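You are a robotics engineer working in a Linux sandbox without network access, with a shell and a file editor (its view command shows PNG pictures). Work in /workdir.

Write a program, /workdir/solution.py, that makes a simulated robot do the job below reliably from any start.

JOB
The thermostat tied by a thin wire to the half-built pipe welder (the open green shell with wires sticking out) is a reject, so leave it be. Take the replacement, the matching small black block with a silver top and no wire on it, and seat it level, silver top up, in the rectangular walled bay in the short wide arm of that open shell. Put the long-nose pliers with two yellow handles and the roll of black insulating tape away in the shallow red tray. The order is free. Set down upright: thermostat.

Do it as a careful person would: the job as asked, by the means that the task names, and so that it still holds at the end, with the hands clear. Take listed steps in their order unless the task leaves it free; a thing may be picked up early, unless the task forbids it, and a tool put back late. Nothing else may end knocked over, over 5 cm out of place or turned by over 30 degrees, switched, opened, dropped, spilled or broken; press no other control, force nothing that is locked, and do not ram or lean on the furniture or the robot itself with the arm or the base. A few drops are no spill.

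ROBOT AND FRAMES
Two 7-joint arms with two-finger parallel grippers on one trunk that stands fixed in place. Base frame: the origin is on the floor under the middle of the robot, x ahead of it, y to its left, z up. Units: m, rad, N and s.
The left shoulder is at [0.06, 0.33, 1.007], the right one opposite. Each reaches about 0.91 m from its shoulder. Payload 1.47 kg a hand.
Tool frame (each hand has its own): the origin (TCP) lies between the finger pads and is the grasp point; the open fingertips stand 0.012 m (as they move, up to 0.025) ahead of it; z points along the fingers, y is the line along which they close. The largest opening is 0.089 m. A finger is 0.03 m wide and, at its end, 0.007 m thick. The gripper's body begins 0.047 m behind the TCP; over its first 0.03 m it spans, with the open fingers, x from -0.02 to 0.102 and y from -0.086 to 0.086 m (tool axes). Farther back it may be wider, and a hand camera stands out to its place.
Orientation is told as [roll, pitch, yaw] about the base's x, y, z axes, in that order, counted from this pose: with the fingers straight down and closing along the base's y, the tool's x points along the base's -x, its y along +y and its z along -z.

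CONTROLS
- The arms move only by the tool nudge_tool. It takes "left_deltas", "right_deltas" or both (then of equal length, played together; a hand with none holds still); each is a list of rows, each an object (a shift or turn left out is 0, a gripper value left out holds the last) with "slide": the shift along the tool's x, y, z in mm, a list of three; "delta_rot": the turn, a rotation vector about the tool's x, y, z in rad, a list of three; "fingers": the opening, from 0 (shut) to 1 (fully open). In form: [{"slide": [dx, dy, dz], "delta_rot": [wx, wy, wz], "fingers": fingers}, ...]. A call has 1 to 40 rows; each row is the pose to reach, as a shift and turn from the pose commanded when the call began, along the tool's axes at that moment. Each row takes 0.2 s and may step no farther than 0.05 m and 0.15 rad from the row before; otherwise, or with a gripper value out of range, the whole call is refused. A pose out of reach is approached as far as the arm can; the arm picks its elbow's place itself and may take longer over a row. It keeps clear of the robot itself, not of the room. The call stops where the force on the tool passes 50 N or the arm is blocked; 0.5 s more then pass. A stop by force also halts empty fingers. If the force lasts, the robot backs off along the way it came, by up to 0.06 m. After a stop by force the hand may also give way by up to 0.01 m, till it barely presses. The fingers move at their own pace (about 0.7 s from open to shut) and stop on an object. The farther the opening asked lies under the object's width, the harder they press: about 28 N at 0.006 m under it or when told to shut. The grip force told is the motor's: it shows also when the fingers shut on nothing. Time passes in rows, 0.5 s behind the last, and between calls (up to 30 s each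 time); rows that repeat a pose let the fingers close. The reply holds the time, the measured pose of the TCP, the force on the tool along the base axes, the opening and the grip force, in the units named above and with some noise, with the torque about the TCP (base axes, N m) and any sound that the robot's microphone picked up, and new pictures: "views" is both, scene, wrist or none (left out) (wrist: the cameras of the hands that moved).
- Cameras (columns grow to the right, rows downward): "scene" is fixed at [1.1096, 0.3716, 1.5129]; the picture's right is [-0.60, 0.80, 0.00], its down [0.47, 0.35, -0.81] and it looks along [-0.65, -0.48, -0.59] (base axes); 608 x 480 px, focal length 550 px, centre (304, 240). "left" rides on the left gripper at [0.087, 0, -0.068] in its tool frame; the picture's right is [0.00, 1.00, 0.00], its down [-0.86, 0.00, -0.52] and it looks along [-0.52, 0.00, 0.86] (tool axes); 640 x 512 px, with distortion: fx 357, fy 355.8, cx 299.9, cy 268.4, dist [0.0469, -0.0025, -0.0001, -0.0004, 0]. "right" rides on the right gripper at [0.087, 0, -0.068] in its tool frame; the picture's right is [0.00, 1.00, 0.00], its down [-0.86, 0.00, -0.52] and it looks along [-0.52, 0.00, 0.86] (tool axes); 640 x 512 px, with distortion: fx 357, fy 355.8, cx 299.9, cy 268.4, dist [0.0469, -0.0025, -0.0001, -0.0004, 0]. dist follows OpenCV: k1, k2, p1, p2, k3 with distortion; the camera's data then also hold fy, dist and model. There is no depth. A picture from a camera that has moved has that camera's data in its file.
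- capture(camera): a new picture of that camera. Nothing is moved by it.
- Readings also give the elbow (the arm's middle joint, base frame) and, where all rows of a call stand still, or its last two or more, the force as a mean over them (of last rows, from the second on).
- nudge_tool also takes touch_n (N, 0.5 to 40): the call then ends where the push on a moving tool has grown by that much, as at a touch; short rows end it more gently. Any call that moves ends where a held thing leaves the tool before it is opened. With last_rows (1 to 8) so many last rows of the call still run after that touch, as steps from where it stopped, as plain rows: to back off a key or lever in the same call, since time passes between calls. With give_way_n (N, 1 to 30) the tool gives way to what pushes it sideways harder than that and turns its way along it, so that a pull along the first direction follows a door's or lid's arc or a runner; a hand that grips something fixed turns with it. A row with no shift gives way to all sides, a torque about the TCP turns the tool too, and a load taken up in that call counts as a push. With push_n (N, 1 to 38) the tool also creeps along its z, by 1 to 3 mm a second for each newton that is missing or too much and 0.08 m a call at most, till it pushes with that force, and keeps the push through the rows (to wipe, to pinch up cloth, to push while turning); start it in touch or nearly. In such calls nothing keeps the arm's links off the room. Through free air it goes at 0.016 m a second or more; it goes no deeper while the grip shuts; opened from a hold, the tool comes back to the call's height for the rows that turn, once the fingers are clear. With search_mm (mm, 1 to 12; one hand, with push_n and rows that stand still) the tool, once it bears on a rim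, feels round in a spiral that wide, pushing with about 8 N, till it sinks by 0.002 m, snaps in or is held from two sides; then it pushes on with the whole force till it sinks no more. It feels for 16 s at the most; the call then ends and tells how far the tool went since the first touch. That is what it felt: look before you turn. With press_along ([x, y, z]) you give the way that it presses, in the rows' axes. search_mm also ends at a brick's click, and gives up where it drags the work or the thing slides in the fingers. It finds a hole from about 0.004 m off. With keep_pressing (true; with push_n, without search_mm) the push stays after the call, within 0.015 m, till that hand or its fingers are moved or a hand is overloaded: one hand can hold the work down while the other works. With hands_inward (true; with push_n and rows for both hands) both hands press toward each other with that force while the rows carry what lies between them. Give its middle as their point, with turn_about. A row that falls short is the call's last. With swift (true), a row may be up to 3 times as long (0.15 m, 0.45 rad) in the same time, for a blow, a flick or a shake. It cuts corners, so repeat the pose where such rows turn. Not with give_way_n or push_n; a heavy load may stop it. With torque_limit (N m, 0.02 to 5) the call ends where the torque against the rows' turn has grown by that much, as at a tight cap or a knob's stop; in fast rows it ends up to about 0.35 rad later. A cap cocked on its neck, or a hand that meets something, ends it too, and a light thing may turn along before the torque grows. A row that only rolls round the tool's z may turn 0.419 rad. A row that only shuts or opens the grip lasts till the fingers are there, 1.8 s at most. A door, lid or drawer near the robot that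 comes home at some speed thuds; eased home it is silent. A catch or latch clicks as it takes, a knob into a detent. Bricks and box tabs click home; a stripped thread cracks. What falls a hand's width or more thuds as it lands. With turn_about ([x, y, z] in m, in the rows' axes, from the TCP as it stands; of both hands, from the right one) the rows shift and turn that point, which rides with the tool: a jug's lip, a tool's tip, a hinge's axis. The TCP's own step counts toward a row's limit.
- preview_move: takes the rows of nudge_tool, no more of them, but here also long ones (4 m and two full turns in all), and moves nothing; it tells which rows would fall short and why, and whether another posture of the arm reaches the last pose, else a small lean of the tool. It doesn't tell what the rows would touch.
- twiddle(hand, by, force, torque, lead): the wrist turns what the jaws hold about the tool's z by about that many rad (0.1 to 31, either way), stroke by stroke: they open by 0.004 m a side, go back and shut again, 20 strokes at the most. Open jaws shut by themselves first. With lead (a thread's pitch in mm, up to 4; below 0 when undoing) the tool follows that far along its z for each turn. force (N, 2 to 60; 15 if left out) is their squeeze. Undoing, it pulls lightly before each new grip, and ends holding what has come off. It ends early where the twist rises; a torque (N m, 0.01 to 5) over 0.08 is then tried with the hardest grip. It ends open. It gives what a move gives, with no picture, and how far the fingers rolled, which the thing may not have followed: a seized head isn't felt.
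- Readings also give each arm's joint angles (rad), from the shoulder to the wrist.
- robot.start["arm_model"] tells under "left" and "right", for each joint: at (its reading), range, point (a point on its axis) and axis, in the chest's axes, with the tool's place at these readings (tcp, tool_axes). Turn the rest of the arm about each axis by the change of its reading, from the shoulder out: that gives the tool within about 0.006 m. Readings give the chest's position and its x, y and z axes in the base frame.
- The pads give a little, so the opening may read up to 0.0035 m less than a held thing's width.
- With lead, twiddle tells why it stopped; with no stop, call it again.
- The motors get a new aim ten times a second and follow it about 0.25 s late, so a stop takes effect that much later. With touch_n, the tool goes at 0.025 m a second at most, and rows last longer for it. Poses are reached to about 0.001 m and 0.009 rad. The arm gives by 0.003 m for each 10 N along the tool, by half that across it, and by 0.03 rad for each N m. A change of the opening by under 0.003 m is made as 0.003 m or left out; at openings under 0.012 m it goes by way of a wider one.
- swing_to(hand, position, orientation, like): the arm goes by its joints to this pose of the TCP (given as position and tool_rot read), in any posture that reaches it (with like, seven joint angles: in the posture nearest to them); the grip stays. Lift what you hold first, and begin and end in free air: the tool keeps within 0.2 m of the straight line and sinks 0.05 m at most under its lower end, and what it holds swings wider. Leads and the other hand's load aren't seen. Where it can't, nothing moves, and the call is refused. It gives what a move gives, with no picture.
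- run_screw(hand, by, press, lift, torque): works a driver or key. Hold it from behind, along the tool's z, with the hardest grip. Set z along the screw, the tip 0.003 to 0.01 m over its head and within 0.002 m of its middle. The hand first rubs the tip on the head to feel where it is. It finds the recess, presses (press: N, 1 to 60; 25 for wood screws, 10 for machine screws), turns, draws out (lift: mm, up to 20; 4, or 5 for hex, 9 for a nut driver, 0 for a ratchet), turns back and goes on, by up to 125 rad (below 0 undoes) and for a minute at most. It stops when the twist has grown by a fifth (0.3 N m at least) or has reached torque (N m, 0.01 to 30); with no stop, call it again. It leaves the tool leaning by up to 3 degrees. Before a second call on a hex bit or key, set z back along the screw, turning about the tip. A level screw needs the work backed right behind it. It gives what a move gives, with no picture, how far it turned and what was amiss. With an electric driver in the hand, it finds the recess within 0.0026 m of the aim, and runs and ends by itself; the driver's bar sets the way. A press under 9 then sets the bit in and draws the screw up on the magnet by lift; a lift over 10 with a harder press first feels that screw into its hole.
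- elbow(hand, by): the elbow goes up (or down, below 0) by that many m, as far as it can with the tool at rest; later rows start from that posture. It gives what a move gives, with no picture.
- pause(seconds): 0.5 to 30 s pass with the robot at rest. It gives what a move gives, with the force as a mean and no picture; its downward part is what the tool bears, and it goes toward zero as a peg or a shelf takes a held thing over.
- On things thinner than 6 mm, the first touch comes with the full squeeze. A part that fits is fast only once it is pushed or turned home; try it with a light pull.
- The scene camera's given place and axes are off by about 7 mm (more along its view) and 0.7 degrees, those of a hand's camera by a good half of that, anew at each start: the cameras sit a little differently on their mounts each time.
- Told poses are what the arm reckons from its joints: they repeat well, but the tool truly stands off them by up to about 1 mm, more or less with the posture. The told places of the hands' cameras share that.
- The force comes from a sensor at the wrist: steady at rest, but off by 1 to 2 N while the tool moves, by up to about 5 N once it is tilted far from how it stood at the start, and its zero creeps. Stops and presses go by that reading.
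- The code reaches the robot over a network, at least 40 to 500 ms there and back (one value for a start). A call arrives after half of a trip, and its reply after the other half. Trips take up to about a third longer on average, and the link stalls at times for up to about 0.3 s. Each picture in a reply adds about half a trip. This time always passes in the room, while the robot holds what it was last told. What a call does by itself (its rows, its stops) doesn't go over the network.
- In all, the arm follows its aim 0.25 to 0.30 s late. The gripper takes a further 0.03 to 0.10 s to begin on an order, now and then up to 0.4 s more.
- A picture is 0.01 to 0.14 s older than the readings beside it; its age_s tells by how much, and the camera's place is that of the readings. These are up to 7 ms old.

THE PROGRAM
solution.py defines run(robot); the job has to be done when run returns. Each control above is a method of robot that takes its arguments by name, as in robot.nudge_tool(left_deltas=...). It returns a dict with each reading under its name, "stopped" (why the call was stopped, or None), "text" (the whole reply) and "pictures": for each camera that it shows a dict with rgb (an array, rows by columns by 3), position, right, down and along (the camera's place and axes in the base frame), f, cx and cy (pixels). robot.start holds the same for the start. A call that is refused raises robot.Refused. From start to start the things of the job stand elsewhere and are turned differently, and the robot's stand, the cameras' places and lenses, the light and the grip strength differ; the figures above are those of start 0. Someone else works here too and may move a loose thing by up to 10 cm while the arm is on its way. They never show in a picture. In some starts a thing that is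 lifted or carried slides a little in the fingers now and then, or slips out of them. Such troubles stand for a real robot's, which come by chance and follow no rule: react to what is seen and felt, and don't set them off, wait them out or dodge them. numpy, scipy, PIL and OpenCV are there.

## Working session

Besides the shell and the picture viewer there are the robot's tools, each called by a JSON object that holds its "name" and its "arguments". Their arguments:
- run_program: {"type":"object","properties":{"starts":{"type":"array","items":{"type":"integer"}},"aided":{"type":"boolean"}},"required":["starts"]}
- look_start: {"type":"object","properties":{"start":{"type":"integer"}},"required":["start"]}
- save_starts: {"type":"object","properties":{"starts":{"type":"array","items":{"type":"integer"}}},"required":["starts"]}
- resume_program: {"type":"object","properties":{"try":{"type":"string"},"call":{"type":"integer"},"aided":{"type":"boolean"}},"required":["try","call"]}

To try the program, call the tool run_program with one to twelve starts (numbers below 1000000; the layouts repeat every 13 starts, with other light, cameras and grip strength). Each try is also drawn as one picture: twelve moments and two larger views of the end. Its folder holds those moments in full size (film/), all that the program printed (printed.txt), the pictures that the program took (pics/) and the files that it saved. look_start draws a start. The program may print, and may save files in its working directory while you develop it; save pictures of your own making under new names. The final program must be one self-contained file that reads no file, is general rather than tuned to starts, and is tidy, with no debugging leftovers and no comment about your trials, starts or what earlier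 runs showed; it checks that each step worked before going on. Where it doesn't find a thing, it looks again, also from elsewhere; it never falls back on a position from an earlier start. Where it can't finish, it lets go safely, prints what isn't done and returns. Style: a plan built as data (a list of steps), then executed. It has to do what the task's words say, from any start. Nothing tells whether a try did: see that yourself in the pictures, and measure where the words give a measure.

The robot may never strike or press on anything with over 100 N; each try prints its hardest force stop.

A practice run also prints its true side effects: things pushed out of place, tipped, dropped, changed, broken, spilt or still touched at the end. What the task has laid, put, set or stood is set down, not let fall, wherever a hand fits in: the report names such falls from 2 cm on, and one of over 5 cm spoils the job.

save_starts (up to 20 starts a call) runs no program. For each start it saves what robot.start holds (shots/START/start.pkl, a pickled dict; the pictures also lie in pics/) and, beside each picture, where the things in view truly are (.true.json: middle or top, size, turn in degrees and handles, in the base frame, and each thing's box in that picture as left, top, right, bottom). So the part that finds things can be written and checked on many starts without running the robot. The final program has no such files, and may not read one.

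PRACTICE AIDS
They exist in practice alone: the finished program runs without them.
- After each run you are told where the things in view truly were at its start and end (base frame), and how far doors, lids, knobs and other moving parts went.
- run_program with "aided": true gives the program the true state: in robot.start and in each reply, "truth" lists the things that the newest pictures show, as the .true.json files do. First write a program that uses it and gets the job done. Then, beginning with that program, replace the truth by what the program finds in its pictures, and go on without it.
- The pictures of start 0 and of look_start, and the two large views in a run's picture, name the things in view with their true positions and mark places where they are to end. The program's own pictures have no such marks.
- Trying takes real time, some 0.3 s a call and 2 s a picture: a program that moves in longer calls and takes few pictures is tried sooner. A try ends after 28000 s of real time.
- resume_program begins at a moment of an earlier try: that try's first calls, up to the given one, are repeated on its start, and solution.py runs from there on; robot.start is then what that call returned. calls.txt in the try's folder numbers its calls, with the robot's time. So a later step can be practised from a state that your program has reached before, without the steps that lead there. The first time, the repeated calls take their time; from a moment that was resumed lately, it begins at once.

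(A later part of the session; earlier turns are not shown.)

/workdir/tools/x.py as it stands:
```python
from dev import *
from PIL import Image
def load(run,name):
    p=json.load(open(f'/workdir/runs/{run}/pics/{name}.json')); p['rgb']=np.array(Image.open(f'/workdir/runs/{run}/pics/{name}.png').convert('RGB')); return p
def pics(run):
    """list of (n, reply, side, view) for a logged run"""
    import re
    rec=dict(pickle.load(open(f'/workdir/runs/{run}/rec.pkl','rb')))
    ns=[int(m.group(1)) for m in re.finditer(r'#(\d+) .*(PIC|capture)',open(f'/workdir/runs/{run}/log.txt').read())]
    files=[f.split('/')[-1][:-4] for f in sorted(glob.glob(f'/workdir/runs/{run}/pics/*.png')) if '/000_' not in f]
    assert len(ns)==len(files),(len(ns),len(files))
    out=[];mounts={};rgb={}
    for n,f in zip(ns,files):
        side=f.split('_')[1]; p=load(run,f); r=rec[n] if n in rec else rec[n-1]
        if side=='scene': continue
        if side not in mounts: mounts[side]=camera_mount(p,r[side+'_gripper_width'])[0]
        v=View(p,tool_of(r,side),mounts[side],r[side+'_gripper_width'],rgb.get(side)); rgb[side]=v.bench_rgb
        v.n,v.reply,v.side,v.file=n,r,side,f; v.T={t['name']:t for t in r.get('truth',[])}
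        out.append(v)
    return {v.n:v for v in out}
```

```bash
cd /workdir; cat src/30_things.py src/40_calibration.py src/50_hand.py
```

```text
# ---------------------------------------------------------------- the things (sizes in mm)

def box_outline(eye, half_x, half_y, low, top, corner, spacing):
    """The silhouette of a box from `eye`: the lower edge of the sides that face it."""
    edges = []
    for outward, depth, span in (((1, 0), half_x, half_y), ((0, 1), half_y, half_x)):
        for normal in (np.array(outward), -np.array(outward)):
            along = normal[::-1] * (span - corner)
            height = low if normal @ eye[:2] > depth else top
            edges.append(line((*(normal * depth - along), height), (*(normal * depth + along), height),
                              (*normal, 0), FALL, spacing))
    return np.vstack(edges)


def block(from_x, to_x, from_y, to_y):
    return [(from_x, from_y), (to_x, from_y), (to_x, to_y), (from_x, to_y), (from_x, from_y)]


def rectangle(half_x, half_y):
    return block(-half_x, half_x, -half_y, half_y)


def arc(radius, start=0.0, end=2 * np.pi):
    return [radius * bearing(angle)[:2] for angle in np.linspace(start, end, 25)]


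def mirrored(points):
    return [(x, -y) for x, y in points]


def flat(polyline, height=0):
    """A polyline in mm as points in m."""
    return np.c_[polyline, np.full(len(polyline), height)] * MM


def spaced(polyline, count):
    """Evenly spaced points along a polyline."""
    way = np.r_[0, np.cumsum(np.linalg.norm(np.diff(polyline, axis=0), axis=1))]
    stops = (np.arange(count) + 0.5) / count * way[-1]
    return np.array([np.interp(stops, way, column) for column in np.transpose(polyline)]).T


def thermostat_outline(eye):
    return np.vstack([box_outline(eye, 14.4, 11.3, 14.5, 17, 1.0, 1.2), circle(0, 0, 30, 2.4, STEP, 12)])


HELD_THERMOSTAT = np.vstack([
    line((14.2, -10, 16.8), (14.2, 10, 16.8), (1, 0, 0), RIDGE), circle(0, 0, 30.7, 2.5, FALL, 24),
    *[line((-14.4, side * 4, 17), (-14.4, side * 10, 17), (-1, 0, 0), STEP) for side in (1, -1)],
    *[line((-13, side * 11.3, 17), (13, side * 11.3, 17), (0, side, 0), FALL) for side in (1, -1)]])


def shell_outline(_):
    """Rims, ribs and bosses of the open shell; the origin lies under the middle of the bay."""
    along_x = [line((start, y, 21.8), (end, y, 21.8), (0, 1, 0), RIDGE)
               for start, end, y in ((-38, 3, 20.05), (-38, 7, -20.05))]
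    along_y = [line((x, start, z), (x, end, z), (1, 0, 0), RIDGE) for x, start, end, z in (
        (-42.1, -10, 10, 21.8), (54.7, -17, -5, 21.8), (12.2, -30, -60, 21.5), (44, -30, -60, 21.5),
        (13.7, -8, 12, 10.4), (-13.7, -8, 12, 10.4))]
    bosses = [circle(x, y, 21.3, 2.3, RIDGE, 10) for x, y in ((-36.2, 14.4), (-37.1, -14.5), (49.6, 0.1))]
    return np.vstack(along_x + along_y + bosses)


HANDLE = [(-28, 9.3), (-40, 12.5), (-50, 14.2), (-60, 15.3), (-70, 15.7), (-80, 15.6), (-90, 15), (-102, 13.5)]
PLIERS_SIDE = [(-108, 13), (-100, 18), (-90, 21.5), (-70, 23.5), (-50, 20.5), (-30, 14), (-22, 14), (-20, 9.5),
               (-3, 8.7), (20, 6), (60, 1.5)]
PLIERS_EDGE = PLIERS_SIDE + mirrored(PLIERS_SIDE)[::-1]


def pliers_outline(_, squeeze=0.0):
    """The yellow of the handles, each turned inward by `squeeze`; the origin lies under the pivot."""
    outer = [(-40, 16.6, 9.5), (-60, 18.7, 9.5), (-72, 19, 9.5), (-82, 18.5, 9.5), (-92, 17, 9), (-106, 13.5, 7)]
    inner = [(-29, 5.6, 7), (-40, 9, 7), (-50, 11.2, 7), (-62, 12.4, 7), (-72, 12.4, 7), (-82, 11.5, 7)]
    edges = np.vstack([line(a, b, (0, outward, 0), FALL, 3.5)[:-1]
                       for path, outward in ((outer, 1), (inner, -1)) for a, b in zip(path, path[1:])]
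                      + [line((-21.3, 5, 9), (-21.3, 11, 9), (1, 0, 0), FALL, 1.0),
                         line((-28, 13, 6), (-35, 16.2, 6), (0, 1, 0), FALL, 2.0)])
    edges[:, :9] = (edges[:, :9].reshape(-1, 3) @ turn(squeeze * UP).T).reshape(-1, 9)
    return np.vstack([edges, edges * ([1, -1, 1] * 3 + [1])])


def tape_outline(_):
    return circle(0, 0, 19, 19, RIDGE, 48)


def tray_outline(eye):
    return box_outline(eye, 65.8, 85.9, 1, 29, 8, 4.0)


@dataclass(eq=False)
class Kind:
    """How a thing looks, and what room it takes."""
    name: str
    period: float           # turn after which it looks the same; 0 for a round thing
    patches: list           # (colour, polyline) that make up its top view
    level: float            # height of that top view
    cell: float             # and its grain
    slack: tuple            # how far a match of the top view may be off: mm, rad
    outline: object         # eye -> edges for the fine fit
    channel: str            # in which channel those edges show
    contrast: float         # how strongly at least
    blend: float            # and over what width
    loose: tuple            # how far it may stand off the bench: m, rad
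    solids: list            # (polygon, height)
    held: object = None     # its edges as they show between the fingers


THERMOSTAT = Kind(
    name="thermostat", period=np.pi, level=17, cell=2.0, slack=(5, 1.5),
    patches=[("steel", rectangle(11, 8)), ("not steel", rectangle(20, 17)[:3]), ("not steel", rectangle(20, 17)[2:])],
    outline=thermostat_outline, channel="steel", contrast=8, blend=1.5, loose=(0.0005, 0.005),
    solids=[(rectangle(16.5, 11.3), 17), (arc(5), 30)], held=HELD_THERMOSTAT)
SHELL = Kind(
    name="shell", period=2 * np.pi, level=20, cell=4.0, slack=(16, 0.15),
    patches=[("green", [(-5, -14), (-36, -14), (-36, 26), (-5, 26)]), ("green", [(20, -30), (22, -135)]),
             ("green", [(38, -30), (36, -135)]), ("not green", [(-38, -33), (0, -33), (2, -130)]),
             ("not green", [(68, 20), (68, -33), (56, -130)]), ("not green", [(-54, -18), (-54, 25)]),
             ("not green", [(15, 42), (50, 42)])],
    outline=shell_outline, channel="green", contrast=4, blend=1.8, loose=(0.0005, 0.003),
    solids=[(block(-43, 11, -21, -19.3), 22), (block(-43, 5, 19.3, 38), 22), (block(-43, -41, -21, 21), 22),
            (block(11, 45, -150, -19.3), 26), (block(36, 57, -20, 20), 26), (block(3, 60, 23, 125), 42)])
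PLIERS = Kind(
    name="pliers", period=2 * np.pi, level=8, cell=2.5, slack=(10, 0.06),
    patches=[("yellow", HANDLE), ("yellow", mirrored(HANDLE)), ("not yellow", [(-45, 0), (-105, 0)]),
             ("not yellow", [(-15, 8), (10, 8), (10, -8), (-15, -8)]), ("steel", [(0, 0), (35, 0)])],
    outline=pliers_outline, channel="yellow", contrast=15, blend=3.0, loose=(0.0005, 0.008),
    solids=[(PLIERS_EDGE, 11)], held=pliers_outline(None, 0.122) + 0.002 * np.eye(10)[0])
TAPE = Kind(
    name="tape", period=0.0, level=19, cell=1.5, slack=(4, 0.0),
    patches=[(colour, arc(radius, k * np.pi / 2, (k + 1) * np.pi / 2))
             for k in range(4) for colour, radius in (("card", 19), ("black", 26))],
    outline=tape_outline, channel="grey", contrast=15, blend=3.0, loose=(0.001, 0.05),
    solids=[(arc(31), 19)], held=tape_outline(None))
TRAY = Kind(
    name="tray", period=np.pi, level=30, cell=4.0, slack=(10, 0.12),
    patches=[(colour, rectangle(65 + grow, 85 + grow)[k:k + 2])
             for k in range(4) for colour, grow in (("red", -8), ("not red", 14))],
    outline=tray_outline, channel="red", contrast=12, blend=4.0, loose=(0.004, 0.04),
    solids=[(wall, 30) for side in (1, -1)
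            for wall in (block(62 * side, 65 * side, -85, 85), block(-65, 65, 82 * side, 85 * side))])


# ---------------------------------------------------------------- finding things in a picture

class Grid:
    """A square raster over the bench."""

    def __init__(self, centre, half, cell):
        self.cell, self.count = cell, 2 * int(np.ceil(half / cell)) + 1
        self.corner = np.asarray(centre[:2]) - cell * (self.count // 2)

    def blank(self):
        return np.zeros((self.count, self.count), np.float32)

    def points(self, height):
        x, y = np.meshgrid(*(self.corner[:, None] + self.cell * np.arange(self.count)))
        return np.stack([x, y, np.full(x.shape, height)], axis=-1)

    def cells(self, points):
        return (points[..., :2] - self.corner) / self.cell

    def drawn(self, corners):
        """A polygon as a mask."""
        return cv2.fillPoly(self.blank(), [np.round(16 * self.cells(corners)).astype(np.int32)], 1, shift=4)


@dataclass(eq=False)
class Sighting:
    pose: np.ndarray
    likeness: float         # how well the colours match, 0 to 1
    support: float          # share of the outline that lies on edges

    @property
    def quality(self):
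        return self.likeness * self.support


def likely_places(view, kind, centre, radius, count):
    """The best matches of a thing's top view within `radius`: pairs of pose and likeness."""
    patches = [(colour, spaced(polyline, 10) / kind.cell) for colour, polyline in kind.patches]
    rim = int(max(np.linalg.norm(spots, axis=1).max() for _, spots in patches)) + 1
    grid = Grid(centre, radius + rim * kind.cell * MM, kind.cell * MM)
    points = grid.points(BENCH + kind.level * MM)
    pixels, size = view.pixels(points), grid.count - 2 * rim
    clear = sample(view.clear, pixels)
    maps = {colour: blur(clear * sample(view.colour(colour), pixels) + (1 - clear) * (0.7 if "not" in colour else 0.3), 0.5)
            for colour, _ in patches}
    yaws = np.linspace(0, kind.period, max(1, round(kind.period * rim / 2.5)), endpoint=False)
    scores = np.ones((len(yaws), size, size), np.float32)
    for score, yaw in zip(scores, yaws):
        for colour, spots in patches:
            offsets = np.round(spots @ turn(yaw * UP)[:2, :2].T).astype(int) + rim
            score *= sum(maps[colour][y:y + size, x:x + size] for x, y in offsets) / len(offsets)
    points = points[rim:-rim, rim:-rim]
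    best = scores.max(axis=0) ** (1 / len(patches)) * (np.linalg.norm(points[..., :2] - centre[:2], axis=-1) <= radius)
    places = []
    while len(places) < count and best.max() > max([0.45] + [likeness - 0.2 for _, likeness in places]):
        row, column = np.unravel_index(best.argmax(), best.shape)
        places.append((flat_pose(*points[row, column, :2], BENCH, yaws[scores[:, row, column].argmax()]), best[row, column]))
        cv2.circle(best, (int(column), int(row)), round(0.025 / grid.cell), 0, -1)
    return places


def shots_of(views, kind, where, origin=(0, 0, 0)):
    """For each view: the channel in which a thing shows, and its outline from there, counted from `origin`."""
    return [(view, view.channel(kind.channel), counted_from(kind.outline(moved(inverse(where), view.eye) / MM), origin))
            for view in views]


def counted_from(outline, origin):
    return outline - np.r_[origin, np.zeros(7)]


def rough_fits(shots, kind, poses):
    coarse = [(view, blur(image, 1.0), outline[::2]) for view, image, outline in shots]
    return ranked(coarse, poses, 3 * kind.contrast, kind.blend * MM)


def fine_fit(shots, kind, start, prior, spread, least=0.7):
    width = kind.blend * shots[0][0].scale(start[:3, 3])
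    reaches = np.round(np.geomspace(max(3, width), 2, 3)).astype(int)
    return fit_outline(shots, start, prior, spread, reaches, kind.contrast, max(1.5, width), least)


def fit_thing(view, kind, start, slack=None, least=0.7):
    """Fit a thing's outline near a pose in which it would rest; gives its pose and the support."""
    shots = shots_of([view], kind, start)
    (shift, swing), step = slack or kind.slack, min(kind.blend, 2.5) * 0.8 * MM
    count = int(np.ceil(swing * np.linalg.norm(shots[0][2][:, :2], axis=1).max() / step)) if kind.period else 0
    turns = np.outer(np.arange(-count, count + 1) * swing / max(count, 1), UP)
    start = rough_fits(shots, kind, poses_around(start, (shift * MM, shift * MM, 0), step, turns))[0]
    height, lean = kind.loose
    spread = (0.01, 0.01, height, lean, lean, 0.2 if kind.period else 1e-4)
    return fine_fit(shots_of([view], kind, start), kind, start, start, spread, least)


def fit_aslant(views, kind, level):
    """Fit a thing that may rest on something, at any slant; `level` is its pose as the first view suggests it."""
    middle = kind.outline(UP)[:, :3].mean(axis=0)
    centre, shots = level @ pose(middle), shots_of(views, kind, level, middle)
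    ray = views[0].eye - centre[:3, 3]
    best = np.array([shifted(centre, height * ray / ray[2]) for height in np.arange(-0.02, 0.04, 0.002)])
    spread = np.array([0.003, 0.003, 0.003, 0.25, 0.25, 0.2 if kind.period else 1e-4])
    random = np.random.default_rng(0)
    for share in np.geomspace(1, 0.15, 8):
        trials = nudged(random.choice(best, 2000), random.normal(size=(2000, 6)) * spread * share)
        best = rough_fits(shots, kind, np.vstack([best, trials]))[:30]
    shots = shots_of(views, kind, best[0] @ pose(-middle), middle)
    where, support = fine_fit(shots, kind, best[0], best[0], spread)
    return where @ pose(-middle), support


def fit_held(view, kind, expected, pads):
    """Fit a thing in the fingers, which may have slid down and turned about `pads` (in its own frame)."""
    shots, prior = [(view, view.channel(kind.channel), counted_from(kind.held, pads))], expected @ pose(pads)
    turns = np.outer(np.arange(-0.6, 0.61, 0.05), (0, 1, 0))
    slid = rough_fits(shots, kind, poses_around(prior @ pose(-0.01 * UP), (0, 0, 0.012), MM, turns))[0]
    fits = [fine_fit(shots, kind, start, prior, (0.0003, 0.0007, 0.005, 0.005, pitch, 0.02))
            for start, pitch in ((prior, 0.03), (slid, 0.15))]
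    where, support = fits[1] if fits[1][1] > fits[0][1] + 0.1 else fits[0]
    return where @ pose(-pads), support


def sightings(view, kind, centre, radius, count=3, resting=lambda where: where):
    """Everything like that thing within `radius` of `centre`, the best first."""
    found = []
    for start, likeness in likely_places(view, kind, np.asarray(centre), radius, count):
        where, support = fit_thing(view, kind, resting(start))
        found.append(Sighting(where, likeness, support))
    return sorted(found, key=lambda sighting: -sighting.quality)


def wire_strength(view, where):
    """How brightly the best thin line shows that leads away from a thermostat."""
    grey = np.log(view.channel("grey") + 8)
    ridges = blur(cv2.morphologyEx(grey, cv2.MORPH_TOPHAT, np.ones((5, 5), np.uint8)), 0.6)
    rays = np.array([bearing(angle) for angle in np.linspace(0, 2 * np.pi, 360, endpoint=False)])
    points = np.arange(0.022, 0.04, 0.0005)[:, None, None] * rays + 0.016 * UP
    best = np.full(len(rays), np.inf)
    for ring in sample(ridges, view.pixels(moved(where, points))):
        best = np.minimum(np.max([np.roll(best, step) for step in (-1, 0, 1)], axis=0), ring)
    return best.max()


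# ---------------------------------------------------------------- where a hand camera really sits

def finger_outline(opening):
    """The edges of both dark fingers as their own camera sees them, in the tool frame."""
    tip, half, edges = fingertip(opening) / MM, opening / 2 / MM, []
    for side in (1, -1):
        for start, end, outward, spacing in (
                ((16.0, 3, -3.0), (16.0, 5.5, -3.0), (0, 0, 1), 0.35),
                ((10, 0, -2.45), (-10, 0, -2.45), (0, -1, 0), 1.5),
                ((-14, 0, -6), (-14, 0, -28), (0, -1, 0), 1.5),
                ((16.6, 6.8, -3), (16.6, 6.8, -11), (0, 1, 0), 1.0),
                ((8.6, 13.8, -13), (8.6, 13.8, -30), (0, 1, 0), 1.5),
                ((8.6, 9, -9.8), (8.6, 10.5, -9.8), (0, 0, 1), 0.35)):
            ends = (np.array([start, end]) + (0, half, tip)) * (1, side, 1)
            edges.append(line(*ends, np.multiply(outward, (1, side, 1)), RISE, spacing))
    return np.vstack(edges)


def camera_mount(picture, opening):
    """The camera's pose on the tool, found from the fingers in its picture; and the fit's support."""
    view, outline = View(picture, np.eye(4), bench_rgb=np.ones(3)), finger_outline(opening)
    image = view.channel("grey")
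    start = ranked([(view, blur(image, 1.5), outline)], poses_around(view.tool, (0.009,) * 3, 0.0012), 15, 0.0006)[0]
    seeming, support = fit_outline([(view, image, outline)], start, view.tool, [0.007] * 3 + [0.008] * 3, (6, 4, 3, 2), 6)
    return inverse(seeming) @ CAMERA_ON_TOOL, support


# ---------------------------------------------------------------- moving a hand

FINGERS_DOWN = np.diag([1.0, -1.0, -1.0])
WRIST_BACK, WRIST_OFFSET, LONGEST_STRETCH = 0.247, 0.076, 0.638
SAFE_HEIGHT = BENCH + 0.10                  # an empty hand travels with its TCP this high or higher
SIGHT = np.array([-np.sin(0.3), 0, np.cos(0.3)])        # a ray of the hand camera well clear of the fingers


def tool_rotation(facing, lean=0.0):
    """Fingers down with the camera on the `facing` side, then swung toward that side by `lean`."""
    return turn(facing * UP) @ FINGERS_DOWN @ turn((0, lean, 0))


def facing_and_lean(rotation):
    """Splits a tool's turn into the side its camera is on and a tilt about a level axis."""
    axis = np.cross(-UP, rotation[:, 2])
    lean = unit(axis) * np.arctan2(np.linalg.norm(axis), -rotation[2, 2])
    return heading(turn(-lean) @ rotation), lean


class Hand:
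    def __init__(self, robot, side):
        self.robot, self.side, self.sign = robot, side, 1 if side == "left" else -1
        self.shoulder = np.array([0.06, 0.33 * self.sign, 1.007])
        self.rest = pose((0.40, 0.45 * self.sign, 1.08), tool_rotation(0.0))
        self.mount, self.mount_support, self.bench_rgb = CAMERA_ON_TOOL, 0.0, None
        self.read(robot.start)
        self.aim = self.tool

    def read(self, reply):
        rotation = Rotation.from_euler("xyz", reply[f"{self.side}_tool_rot"]).as_matrix() @ np.diag([-1, 1, -1])
        self.tool = pose(reply[f"{self.side}_position"], rotation)
        self.opening = reply[f"{self.side}_gripper_width"]
        self.holding = reply[f"{self.side}_gripper_force"] > 5 and self.opening > 0.003
        self.roll = self.sign * reply[f"{self.side}_joint angles"][6]
        self.reply = reply

    def nudge(self, rows, **options):
        try:
            self.read(self.robot.nudge_tool(**{f"{self.side}_deltas": rows}, **options))
        except self.robot.Refused as refusal:
            raise Trouble(f"the {self.side} arm refused: {refusal}") from refusal

    def azimuth(self, point):
        return np.arctan2(point[1] - self.shoulder[1], point[0] - self.shoulder[0])

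    def strain(self, tools):
        """The cost of reaching these tool poses: infinite past the arm's length or the wrist's stop."""
        back = np.einsum("...ji,...j->...i", tools[..., :3, :3], self.shoulder - tools[..., :3, 3])
        stretch = np.hypot(back[..., 2] + WRIST_BACK, np.hypot(back[..., 0], back[..., 1]) - WRIST_OFFSET)
        roll = np.abs(np.arctan2(back[..., 1], -back[..., 0]))
        cost = 2 * ramp(stretch, 0.60, LONGEST_STRETCH) + 0.1 * roll ** 2
        return np.where((stretch < LONGEST_STRETCH) & (roll < 2.35), cost, np.inf)

    def between(self, start, goal, shares, roll=0.0):
        """Poses on the way from start to goal, turning the way round that the wrist allows."""
        ends = []
        for tool, near in ((start, roll), (goal, 0.0)):
            facing, lean = facing_and_lean(tool[:3, :3])
            middle = self.azimuth(tool[:3, 3]) + near
            ends.append(np.r_[tool[:3, 3], middle + wrapped(facing - middle), lean])
        return np.array([pose(point[:3], turn(point[4:]) @ tool_rotation(point[3]))
                         for point in ends[0] + np.outer(shares, ends[1] - ends[0])])

    def rows(self, start, goal, pace, roll):
        """Poses of evenly spaced rows, at most `pace` apart and turning no faster than fits that."""
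        step = difference(*self.between(start, goal, (0, 0.01), roll))
        count = int(100 * max(np.linalg.norm(step[:3]) / pace, np.linalg.norm(step[3:]) / min(0.13, 0.02 + 4 * pace))) + 1
        return list(self.between(start, goal, np.arange(1, count + 1) / count, roll))

    def move(self, *goals, pace=0.04, opening=None, touch=None, picture=False):
        """Go through the goals in straight lines. With `touch` (N), gives whether it met something."""
        path = self.rows(self.aim, goals[0], pace, self.roll)
        for start, goal in zip(goals, goals[1:]):
            path += self.rows(start, goal, pace, 0.0)
        path += path[-1:] if picture else []
        while path:
            part, path = path[:40], path[40:]
            steps = [difference(self.aim, tool) for tool in part]
            rows = [{"slide": (step[:3] / MM).tolist(), "delta_rot": step[3:].tolist()} for step in steps]
            if opening is not None:
                rows[0]["fingers"] = min(opening / FULL_OPENING, 1.0)
            options = {"touch_n": touch} if touch else {}
            if picture and not path:
                options["views"] = "wrist"
            self.nudge(rows, **options)
            miss, stopped = difference(part[-1], self.tool), self.reply["stopped"]
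            self.aim = self.tool
            if stopped and touch and "force" in stopped:
                return True
            if stopped or np.linalg.norm(miss[:3]) > 0.006:
                raise Trouble(f"the {self.side} arm {stopped or 'did not get there'}")
            self.aim = nudged(part[-1], 0.35 * miss)        # readings scatter around the pose commanded
        return False

    def grip(self, opening):
        self.nudge([{"fingers": min(opening / FULL_OPENING, 1.0)}])
        if self.reply["stopped"]:
            self.aim = self.tool

    def rise(self):
        """Take the hand straight up from among the things."""
        if self.aim[2, 3] < SAFE_HEIGHT - 0.02:
            self.move(shifted(self.aim, (SAFE_HEIGHT - 0.015 - self.aim[2, 3]) * UP), pace=0.015)

    def travel(self, goal, **options):
        """Take the empty hand up, across and down to a pose."""
        self.rise()
        drop = min(SAFE_HEIGHT, self.aim[2, 3]) - goal[2, 3]
        self.move(*([shifted(goal, drop * UP)] if drop > 0 else []), goal, **options)

    def park(self):
        if apart(self.aim, self.rest) > 0.02:
            self.travel(self.rest)

    def view(self, fingers=False):
        """What the hand's camera shows now, with or without the part where the fingers are."""
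        picture = self.reply["pictures"].get(self.side) or self.robot.capture(camera=self.side)["pictures"][self.side]
        view = View(picture, self.tool, self.mount, None if fingers else self.opening, self.bench_rgb)
        self.bench_rgb = view.bench_rgb
        return view

    def look(self, target, distance, lean=0.28):
        """Look at a point from about that far, as steeply from above as the arm allows."""
        for farther, more in product((0, 0.08, 0.2), np.arange(0, 0.6, 0.06)):
            rotation = tool_rotation(self.azimuth(target), lean + more)
            tool = pose(target - rotation @ (CAMERA_ON_TOOL[:3, 3] + (distance + farther) * SIGHT), rotation)
            if self.strain(tool) < 1.0:
                break
        else:
            raise Trouble(f"the {self.side} hand cannot look that far")
        self.travel(tool, opening=0.036, picture=True)
        if self.mount_support < 0.75:
            mount, support = camera_mount(self.reply["pictures"][self.side], self.opening)
            if support > max(0.55, self.mount_support):
                self.mount, self.mount_support = mount, support
        return self.view()

    def look_aside(self, shift):
        """Look again after a shift to that side or the opposite one, whichever is nearer to the shoulder."""
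        self.move(shifted(self.aim, np.copysign(1, shift @ (self.shoulder - self.aim[:3, 3])) * shift), picture=True)
        return self.view()
```

```bash
cd /workdir; cat tools/wire.py tools/bay.py tools/brief.py tools/tail.py tools/exp6.py; ls runs | tail -12; python tools/brief.py 018
```

```text
import sys,pickle,numpy as np
np.set_printoptions(precision=0,suppress=True,linewidth=200)
for run in sys.argv[1:]:
    last=None; b=None; print(run)
    for n,r in pickle.load(open(f'/workdir/runs/{run}/rec.pkl','rb')):
        T={t['name']:t for t in r.get('truth',[])}
        b=T.get('thermostat bay of the half-built welder',b)
        t=T.get('cord brown core')
        if t and b:
            a=np.radians(b['yaw']+90); R=np.array([[np.cos(a),-np.sin(a),0],[np.sin(a),np.cos(a),0],[0,0,1]])
            k=(np.array([t['centre']]+t['corners'])-[*b['top'][:2],0.8])@R*1000
            th=T.get('spare thermostat')
            if last is None or np.abs(k-last).max()>1.5: print(n,*k[[0,1,2,3,4]],t['top_z'],th and ((np.array(th['centre'])-[*b['top'][:2],0.8])@R*1000,th['tilt'])); last=k
from x import *
# bay.py cols run:n ...  rectified crops around the bay at height z
ims=[]; C={}
for a in sys.argv[2:]:
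    run,n=a.split(':'); V=C.setdefault(run,None) or pics(run); C[run]=V
    v=V[min(V,key=lambda k:abs(k-int(n)))]
    w=None
    for k in sorted(V,key=lambda k:abs(k-v.n)):
        w=true_pose(V[k].T,SHELL)
        if w is not None: break
    lo,hi=(-50,-40),(60,40)
    im=orth(v,w,12,lo,hi,0.25); im=255*(im/255)**0.7
    im=ticks(im,lo,hi,0.25,dots=False); cv2.putText(im,f'{run[-7:]} {v.n}',(30,34),0,0.6,(0,255,255),2); ims.append(im)
c=int(sys.argv[1])
while len(ims)%c: ims.append(0*ims[0])
cv2.imwrite('/workdir/view/a.png',np.vstack([np.hstack(ims[i:i+c]) for i in range(0,len(ims),c)]))
import sys,glob,re
for run in sys.argv[1:]:
  for d in sorted(glob.glob(f'/workdir/runs/{run}*'),key=lambda d:int(d.split('start')[1])):
    L=open(d+'/log.txt').read().split('\n'); print('=====',d.split('/')[-1], [l for l in L if l.startswith('  #')][-1].split()[:2])
    for l in L:
        if l.startswith('PRINT done'): continue
        if l.startswith(('PRINT','Trace','SET')) or 'Error' in l: print(l[:170])
        elif l.startswith('PLAN'): print(re.sub(r'start \[.*?\] place \[.*?\] ','',l))
        elif 'left the tool' in l or 'limit' in l or 'blocked' in l: print(re.sub(r' q \[.*?\]','',l)[:200])


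# ======== DEV TAIL
import pickle as _pk, time as _tm, traceback as _tb
_LOG = open('log.txt', 'w')
_TRUTH, _REC = {}, []
def log(*a):
    _LOG.write(' '.join(str(x) for x in a) + '\n'); _LOG.flush()
_print = print
def print(*a):
    log('PRINT', *a); _print(*a)
np.set_printoptions(precision=1, suppress=True, linewidth=200)
def _v(M): return np.r_[M[:3, 3] * 1000, np.degrees([tilt(M), heading(M)])]
_NAMES = {THERMOSTAT: 'spare thermostat', SHELL: 'thermostat bay of the half-built welder', PLIERS: 'long-nose pliers', TAPE: 'insulating tape', TRAY: 'thermostat tray'}
def _t(kind):
    t = _TRUTH.get(_NAMES[kind])
    if not t: return ''
    extra = _TRUTH.get('long-nose pliers moving arm', {}).get('pivot') if kind is PLIERS else t.get('foot_top_z')
    return f"TRUE {t.get('centre', t.get('top'))} yaw {t.get('yaw')} tilt {t.get('tilt')} {extra}"
class _Robot:
    def __init__(s, r): s.r, s.start, s.Refused, s.n = r, r.start, r.Refused, 0
    def __getattr__(s, name):
        def call(**k):
            r = getattr(s.r, name)(**k); s.n += 1
            for t in r.get('truth', []): _TRUTH[t['name']] = t
            side = k.get('camera') or k.get('hand') or ('left' if 'left_deltas' in k else 'right')
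            if side == 'scene': side = 'left'
            if name == 'capture':
                log(f'  #{s.n} capture', side, list(r)); return r
            snd = [l for l in r['text'].split('\n') if 'sound' in l.lower() or 'heard' in l.lower()]
            log(f"  #{s.n} {r['time']} {name[:5]} {side[0]} n={len(k.get(side + '_deltas', []))} {r[side + '_position']} w {r[side + '_gripper_width']} {r[side + '_gripper_force']} F {r[side + '_wrist_force']} q {np.round(r[side + '_joint angles'], 1).tolist()} el {r[side + '_elbow'][2]}", 'touch' if 'touch_n' in k else '', 'PIC' if r['pictures'] else '', (r['stopped'] or '')[:110], *snd)
            _REC.append((s.n, {a: b for a, b in r.items() if a not in ('pictures',)}))
            return r
        return call
def _wrap(owner, name, after):
    f = getattr(owner, name) if not isinstance(owner, dict) else owner[name]
    def g(*a, **k):
        t0 = _tm.process_time()
        try: r = f(*a, **k)
        except Trouble as e:
            log('TROUBLE in', name, e); raise
        after(r, _tm.process_time() - t0, *a, **k); return r
    setattr(owner, name, g) if not isinstance(owner, dict) else owner.__setitem__(name, g)
_wrap(Eyes, 'spot', lambda r, dt, s, view, kind, centre, radius, *a, **k: log(f'    spot {kind.name} r={radius} {dt:.1f}s', *[f'{x.likeness:.2f}*{x.support:.2f} {_v(x.pose)}' for x in r[:3]]))
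_wrap(Eyes, 'locate', lambda r, dt, s, kind, *a, **k: log('LOCATED', kind.name, _v(s.known[kind]), _t(kind)))
def _plan(p, dt, s, *a):
    tool = p.start @ p.grasp.tool
    log(f'PLAN {p.kind.name} {p.hand.side} {type(p.goal).__name__} cost {p.cost:.1f} pads {p.grasp.pads * 1e3} open {p.grasp.opening * 1e3:.0f} lean {np.degrees(np.arccos(-tool[2, 2])):.0f} start {_v(p.start)} place {_v(p.place)} gaps pick {1e3 * p.room.gaps(p.room.solids, tool, gripper_points(p.grasp.opening)):.1f} place {1e3 * p.room.gaps(p.room.solids, p.place @ p.grasp.tool, gripper_points(p.grasp.width + RELEASE)):.1f} body {1e3 * p.room.gaps(p.room.solids, p.place, BODIES[p.kind]):.1f} {dt:.1f}s')
_wrap(Job, 'choose', _plan)
def _fit(r, dt, view, kind, start, slack=None, **k):
    if slack: log(f'    refit {kind.name} support {r[1]:.2f} moved {difference(start, r[0]) * 1e3}', _t(kind))
_wrap(globals(), 'fit_thing', _fit)
_wrap(globals(), 'fit_held', lambda r, dt, view, kind, e, pads: log(f'    held {kind.name} support {r[1]:.2f} moved {difference(e @ pose(pads), r[0] @ pose(pads)) * 1e3} at {_v(r[0])} {dt:.1f}s', _t(kind)))
_wrap(globals(), 'camera_mount', lambda r, dt, *a: log(f'    mount {r[1]:.2f} {difference(CAMERA_ON_TOOL, r[0]) * 1e3}'))
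_wrap(globals(), 'wire_strength', lambda r, dt, *a: log(f'    wire {r:.2f}'))
_wrap(Job, 'set_down', lambda r, dt, p, place, way: log(f'SET DOWN {p.kind.name} off {difference(place, p.hand.tool @ p.held) * 1e3} tips {moved(inverse(place) @ p.hand.tool, gripper_points(p.hand.opening))[:, 2].min() * 1e3:.1f}'))
_wrap(Job, 'press_home', lambda r, dt, hand, place, press: log(f'SET PRESSED off {difference(place, hand.tool @ inverse(press.tool)) * 1e3}'))
Job.set_down, Job.press_home = staticmethod(Job.set_down), staticmethod(Job.press_home)
_wrap(globals(), 'fit_aslant', lambda r, dt, views, kind, level: log(f'    aslant {kind.name} support {r[1]:.2f} at {_v(r[0])} {dt:.1f}s', _t(kind)))
_run = run
def run(robot):
    try: _run(_Robot(robot))
    except Exception:
        log(_tb.format_exc()); raise
    finally: _pk.dump(_REC, open('rec.pkl', 'wb'))

PLAN[1:] = []
TRIES = (2, 0)
015_start33
015_start38
016_start3
016_start38
017_start3
017_start38
018_start38
018_start42
018_start51
018_start64
018_start77
018_start90
===== 018_start38 ['#41', '156.1']
PLAN thermostat right Bench cost 10.6 pads [ 0.  0. 14.] open 41 lean 23 gaps pick 6.8 place 18.1 body 22.0 10.4s
SET DOWN thermostat off [ 0.6  0.2  1.4  1.  -2.8 -3.5] tips 4.7
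PLAN thermostat left Bay cost 4.5 pads [ 0.   0.  15.5] open 37 lean 0 gaps pick 7.3 place 2.2 body 2.0 3.8s
SET DOWN thermostat off [-0.3  0.5  5.3  1.   5.2 -0.8] tips 12.1
SET PRESSED off [ 0.2 -0.   0.7 -3.7  0.1  3.8]
===== 018_start42 ['#26', '119.7']
PLAN thermostat left Bay cost 3.8 pads [ 0.   0.  15.5] open 37 lean 0 gaps pick 41.2 place 3.0 body 2.0 10.4s
SET DOWN thermostat off [ 0.   0.2  4.   1.4 -1.   3.4] tips 11.2
SET PRESSED off [ 0.1  0.3 -0.1 -0.   3.3  2.9]
===== 018_start51 ['#41', '152.7']
PLAN thermostat right Bench cost 10.0 pads [ 0.  0. 14.] open 41 lean 23 gaps pick 6.6 place 17.1 body 21.2 14.0s
SET DOWN thermostat off [ 0.3  0.5  1.1  1.   2.8 -1.1] tips 5.6
PLAN thermostat left Bay cost 6.5 pads [ 0.   0.  15.5] open 37 lean 8 gaps pick 7.5 place 2.2 body 2.0 4.1s
SET DOWN thermostat off [ 0.7 -0.5  3.7  4.3 -5.2 -1.5] tips 9.2
SET PRESSED off [-0.6  0.4 -0.1 -4.4  5.3 -0.4]
===== 018_start64 ['#41', '156.6']
PLAN thermostat right Bench cost 10.8 pads [ 0.  0. 14.] open 41 lean 23 gaps pick 6.8 place 17.1 body 21.0 13.7s
SET DOWN thermostat off [ 0.3  0.   1.1  1.  -1.8 -1.9] tips 5.3
PLAN thermostat left Bay cost 3.9 pads [ 0.   0.  15.5] open 37 lean 0 gaps pick 6.3 place 2.8 body 2.0 3.1s
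SET DOWN thermostat off [ 0.2  0.3  2.8  2.7 -0.7  2.3] tips 14.0
SET PRESSED off [-0.2  0.8  0.2 -2.5  1.4 -1.8]
===== 018_start77 ['#41', '148.1']
PLAN thermostat right Bench cost 10.4 pads [ 0.  0. 14.] open 41 lean 23 gaps pick 6.7 place 18.8 body 23.0 12.9s
SET DOWN thermostat off [ 0.1  0.1  0.9  3.  -2.8 -2. ] tips 5.1
PLAN thermostat left Bay cost 5.7 pads [ 0.   0.  15.5] open 37 lean 0 gaps pick 7.7 place 2.2 body 2.0 3.5s
SET DOWN thermostat off [-0.7 -0.7  4.2 -3.3  1.4 -1.9] tips 11.1
SET PRESSED off [ 0.7  1.2  2.   6.4  4.2 -4.4]
PRINT NOT DONE: seat the spare thermostat in the shell's bay
===== 018_start90 ['#41', '154.9']
PLAN thermostat right Bench cost 11.3 pads [ 0.  0. 14.] open 41 lean 23 gaps pick 6.7 place 18.6 body 23.0 11.8s
SET DOWN thermostat off [ 0.1  0.5  1.4  0.   1.8 -0.8] tips 5.6
PLAN thermostat left Bay cost 4.7 pads [ 0.   0.  15.5] open 37 lean 13 gaps pick 6.7 place 2.2 body 2.0 3.5s
SET DOWN thermostat off [-0.2 -0.3  6.   3.8  1.4 -3.4] tips 11.8
SET PRESSED off [ 0.   0.3  7.  -1.1 -1.7  5.3]
PRINT NOT DONE: seat the spare thermostat in the shell's bay
```

```bash
cd /workdir; python tools/wire.py 018_start77 018_start90 018_start38 018_start51 018_start64; cd tools; python bay.py 4 018_start77:14 018_start77:24 018_start77:34 018_start77:39 018_start90:14 018_start90:24 018_start90:34 018_start90:39
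```

```text
018_start77
4 [ 28. -28.  23.] [ 66. -75.  14.] [17. 24. 23.] [ 2. -4. 16.] [ 66. -75.  14.] 0.831 (array([ -96., -298.,   15.]), 0)
17 [ 24. -28.  22.] [ 59. -75.  13.] [17. 24. 23.] [-2. -6. 17.] [ 59. -75.  13.] 0.83 (array([ -62., -205.,   15.]), 0)
28 [ 29. -26.  17.] [ 62. -77.  13.] [17. 24. 23.] [ 6. -1.  6.] [ 62. -77.  13.] 0.827 (array([ 0.,  0., 28.]), 0)
29 [ 28. -26.  17.] [ 59. -76.  14.] [17. 24. 23.] [14. 20. 12.] [ 59. -76.  14.] 0.829 (array([ 0.,  0., 23.]), 0)
30 [ 27. -26.  17.] [ 59. -76.  14.] [17. 24. 23.] [ 5. -4.  4.] [ 59. -76.  14.] 0.828 (array([-1.,  1., 22.]), 4)
018_start90
4 [ 28. -28.  23.] [ 66. -75.  14.] [17. 24. 23.] [ 2. -4. 16.] [ 66. -75.  14.] 0.831 (array([ -96., -298.,   15.]), 0)
28 [ 33. -30.  23.] [ 65. -76.  13.] [17. 24. 23.] [17. 24. 23.] [ 65. -76.  13.] 0.833 (array([-1.,  1., 26.]), 12)
29 [ 34. -30.  22.] [ 67. -77.  13.] [17. 24. 23.] [17. 24. 23.] [ 66. -77.  17.] 0.832 (array([-1.,  0., 22.]), 12)
30 [ 33. -30.  22.] [ 65. -76.  13.] [17. 24. 23.] [17. 24. 23.] [ 65. -76.  13.] 0.833 (array([ 0.,  1., 21.]), 19)
018_start38
4 [ 28. -28.  23.] [ 66. -75.  14.] [17. 24. 23.] [ 2. -4. 16.] [ 66. -75.  14.] 0.831 (array([ -96., -298.,   15.]), 0)
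28 [ 36. -29.  22.] [ 65. -78.  13.] [17. 24. 23.] [17. 24. 23.] [ 65. -78.  13.] 0.833 (array([ 0.,  1., 28.]), 1)
29 [ 37. -30.  21.] [ 69. -80.  13.] [17. 24. 23.] [17. 24. 23.] [ 69. -80.  13.] 0.831 (array([ 1.,  1., 23.]), 1)
30 [ 37. -31.  22.] [ 68. -79.  13.] [17. 24. 23.] [17. 24. 23.] [ 67. -79.  16.] 0.833 (array([-1.,  1., 17.]), 0)
31 [ 33. -32.  21.] [ 69. -80.  13.] [17. 24. 23.] [17. 24. 23.] [ 67. -79.  17.] 0.831 (array([-2.,  2., 17.]), 0)
018_start51
4 [ 28. -28.  23.] [ 66. -75.  14.] [17. 24. 23.] [ 2. -4. 16.] [ 66. -75.  14.] 0.831 (array([ -96., -298.,   15.]), 0)
28 [ 36. -30.  22.] [ 62. -80.  13.] [17. 24. 23.] [17. 24. 23.] [ 62. -80.  13.] 0.833 (array([-1.,  1., 28.]), 2)
29 [ 36. -32.  18.] [ 73. -83.  13.] [17. 24. 23.] [16. 22. 19.] [ 73. -83.  13.] 0.827 (array([ 0.,  0., 21.]), 2)
30 [ 37. -31.  18.] [ 73. -83.  13.] [17. 24. 23.] [14. 20. 16.] [ 73. -83.  13.] 0.827 (array([-2.,  2., 17.]), 0)
31 [ 34. -31.  21.] [ 69. -82.  13.] [17. 24. 23.] [17. 24. 23.] [ 69. -82.  13.] 0.83 (array([-1.,  2., 17.]), 0)
018_start64
4 [ 28. -28.  23.] [ 66. -75.  14.] [17. 24. 23.] [ 2. -4. 16.] [ 66. -75.  14.] 0.831 (array([ -96., -298.,   15.]), 0)
28 [ 37. -29.  23.] [ 66. -78.  13.] [17. 24. 23.] [17. 24. 23.] [ 66. -78.  13.] 0.833 (array([ 0.,  0., 25.]), 1)
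30 [ 38. -28.  21.] [ 67. -78.  13.] [17. 24. 23.] [17. 24. 23.] [ 67. -78.  13.] 0.83 (array([ 0.,  0., 17.]), 0)
31 [ 34. -30.  23.] [ 66. -78.  13.] [17. 24. 23.] [17. 24. 23.] [ 66. -78.  13.] 0.833 (array([-1.,  0., 17.]), 0)
```

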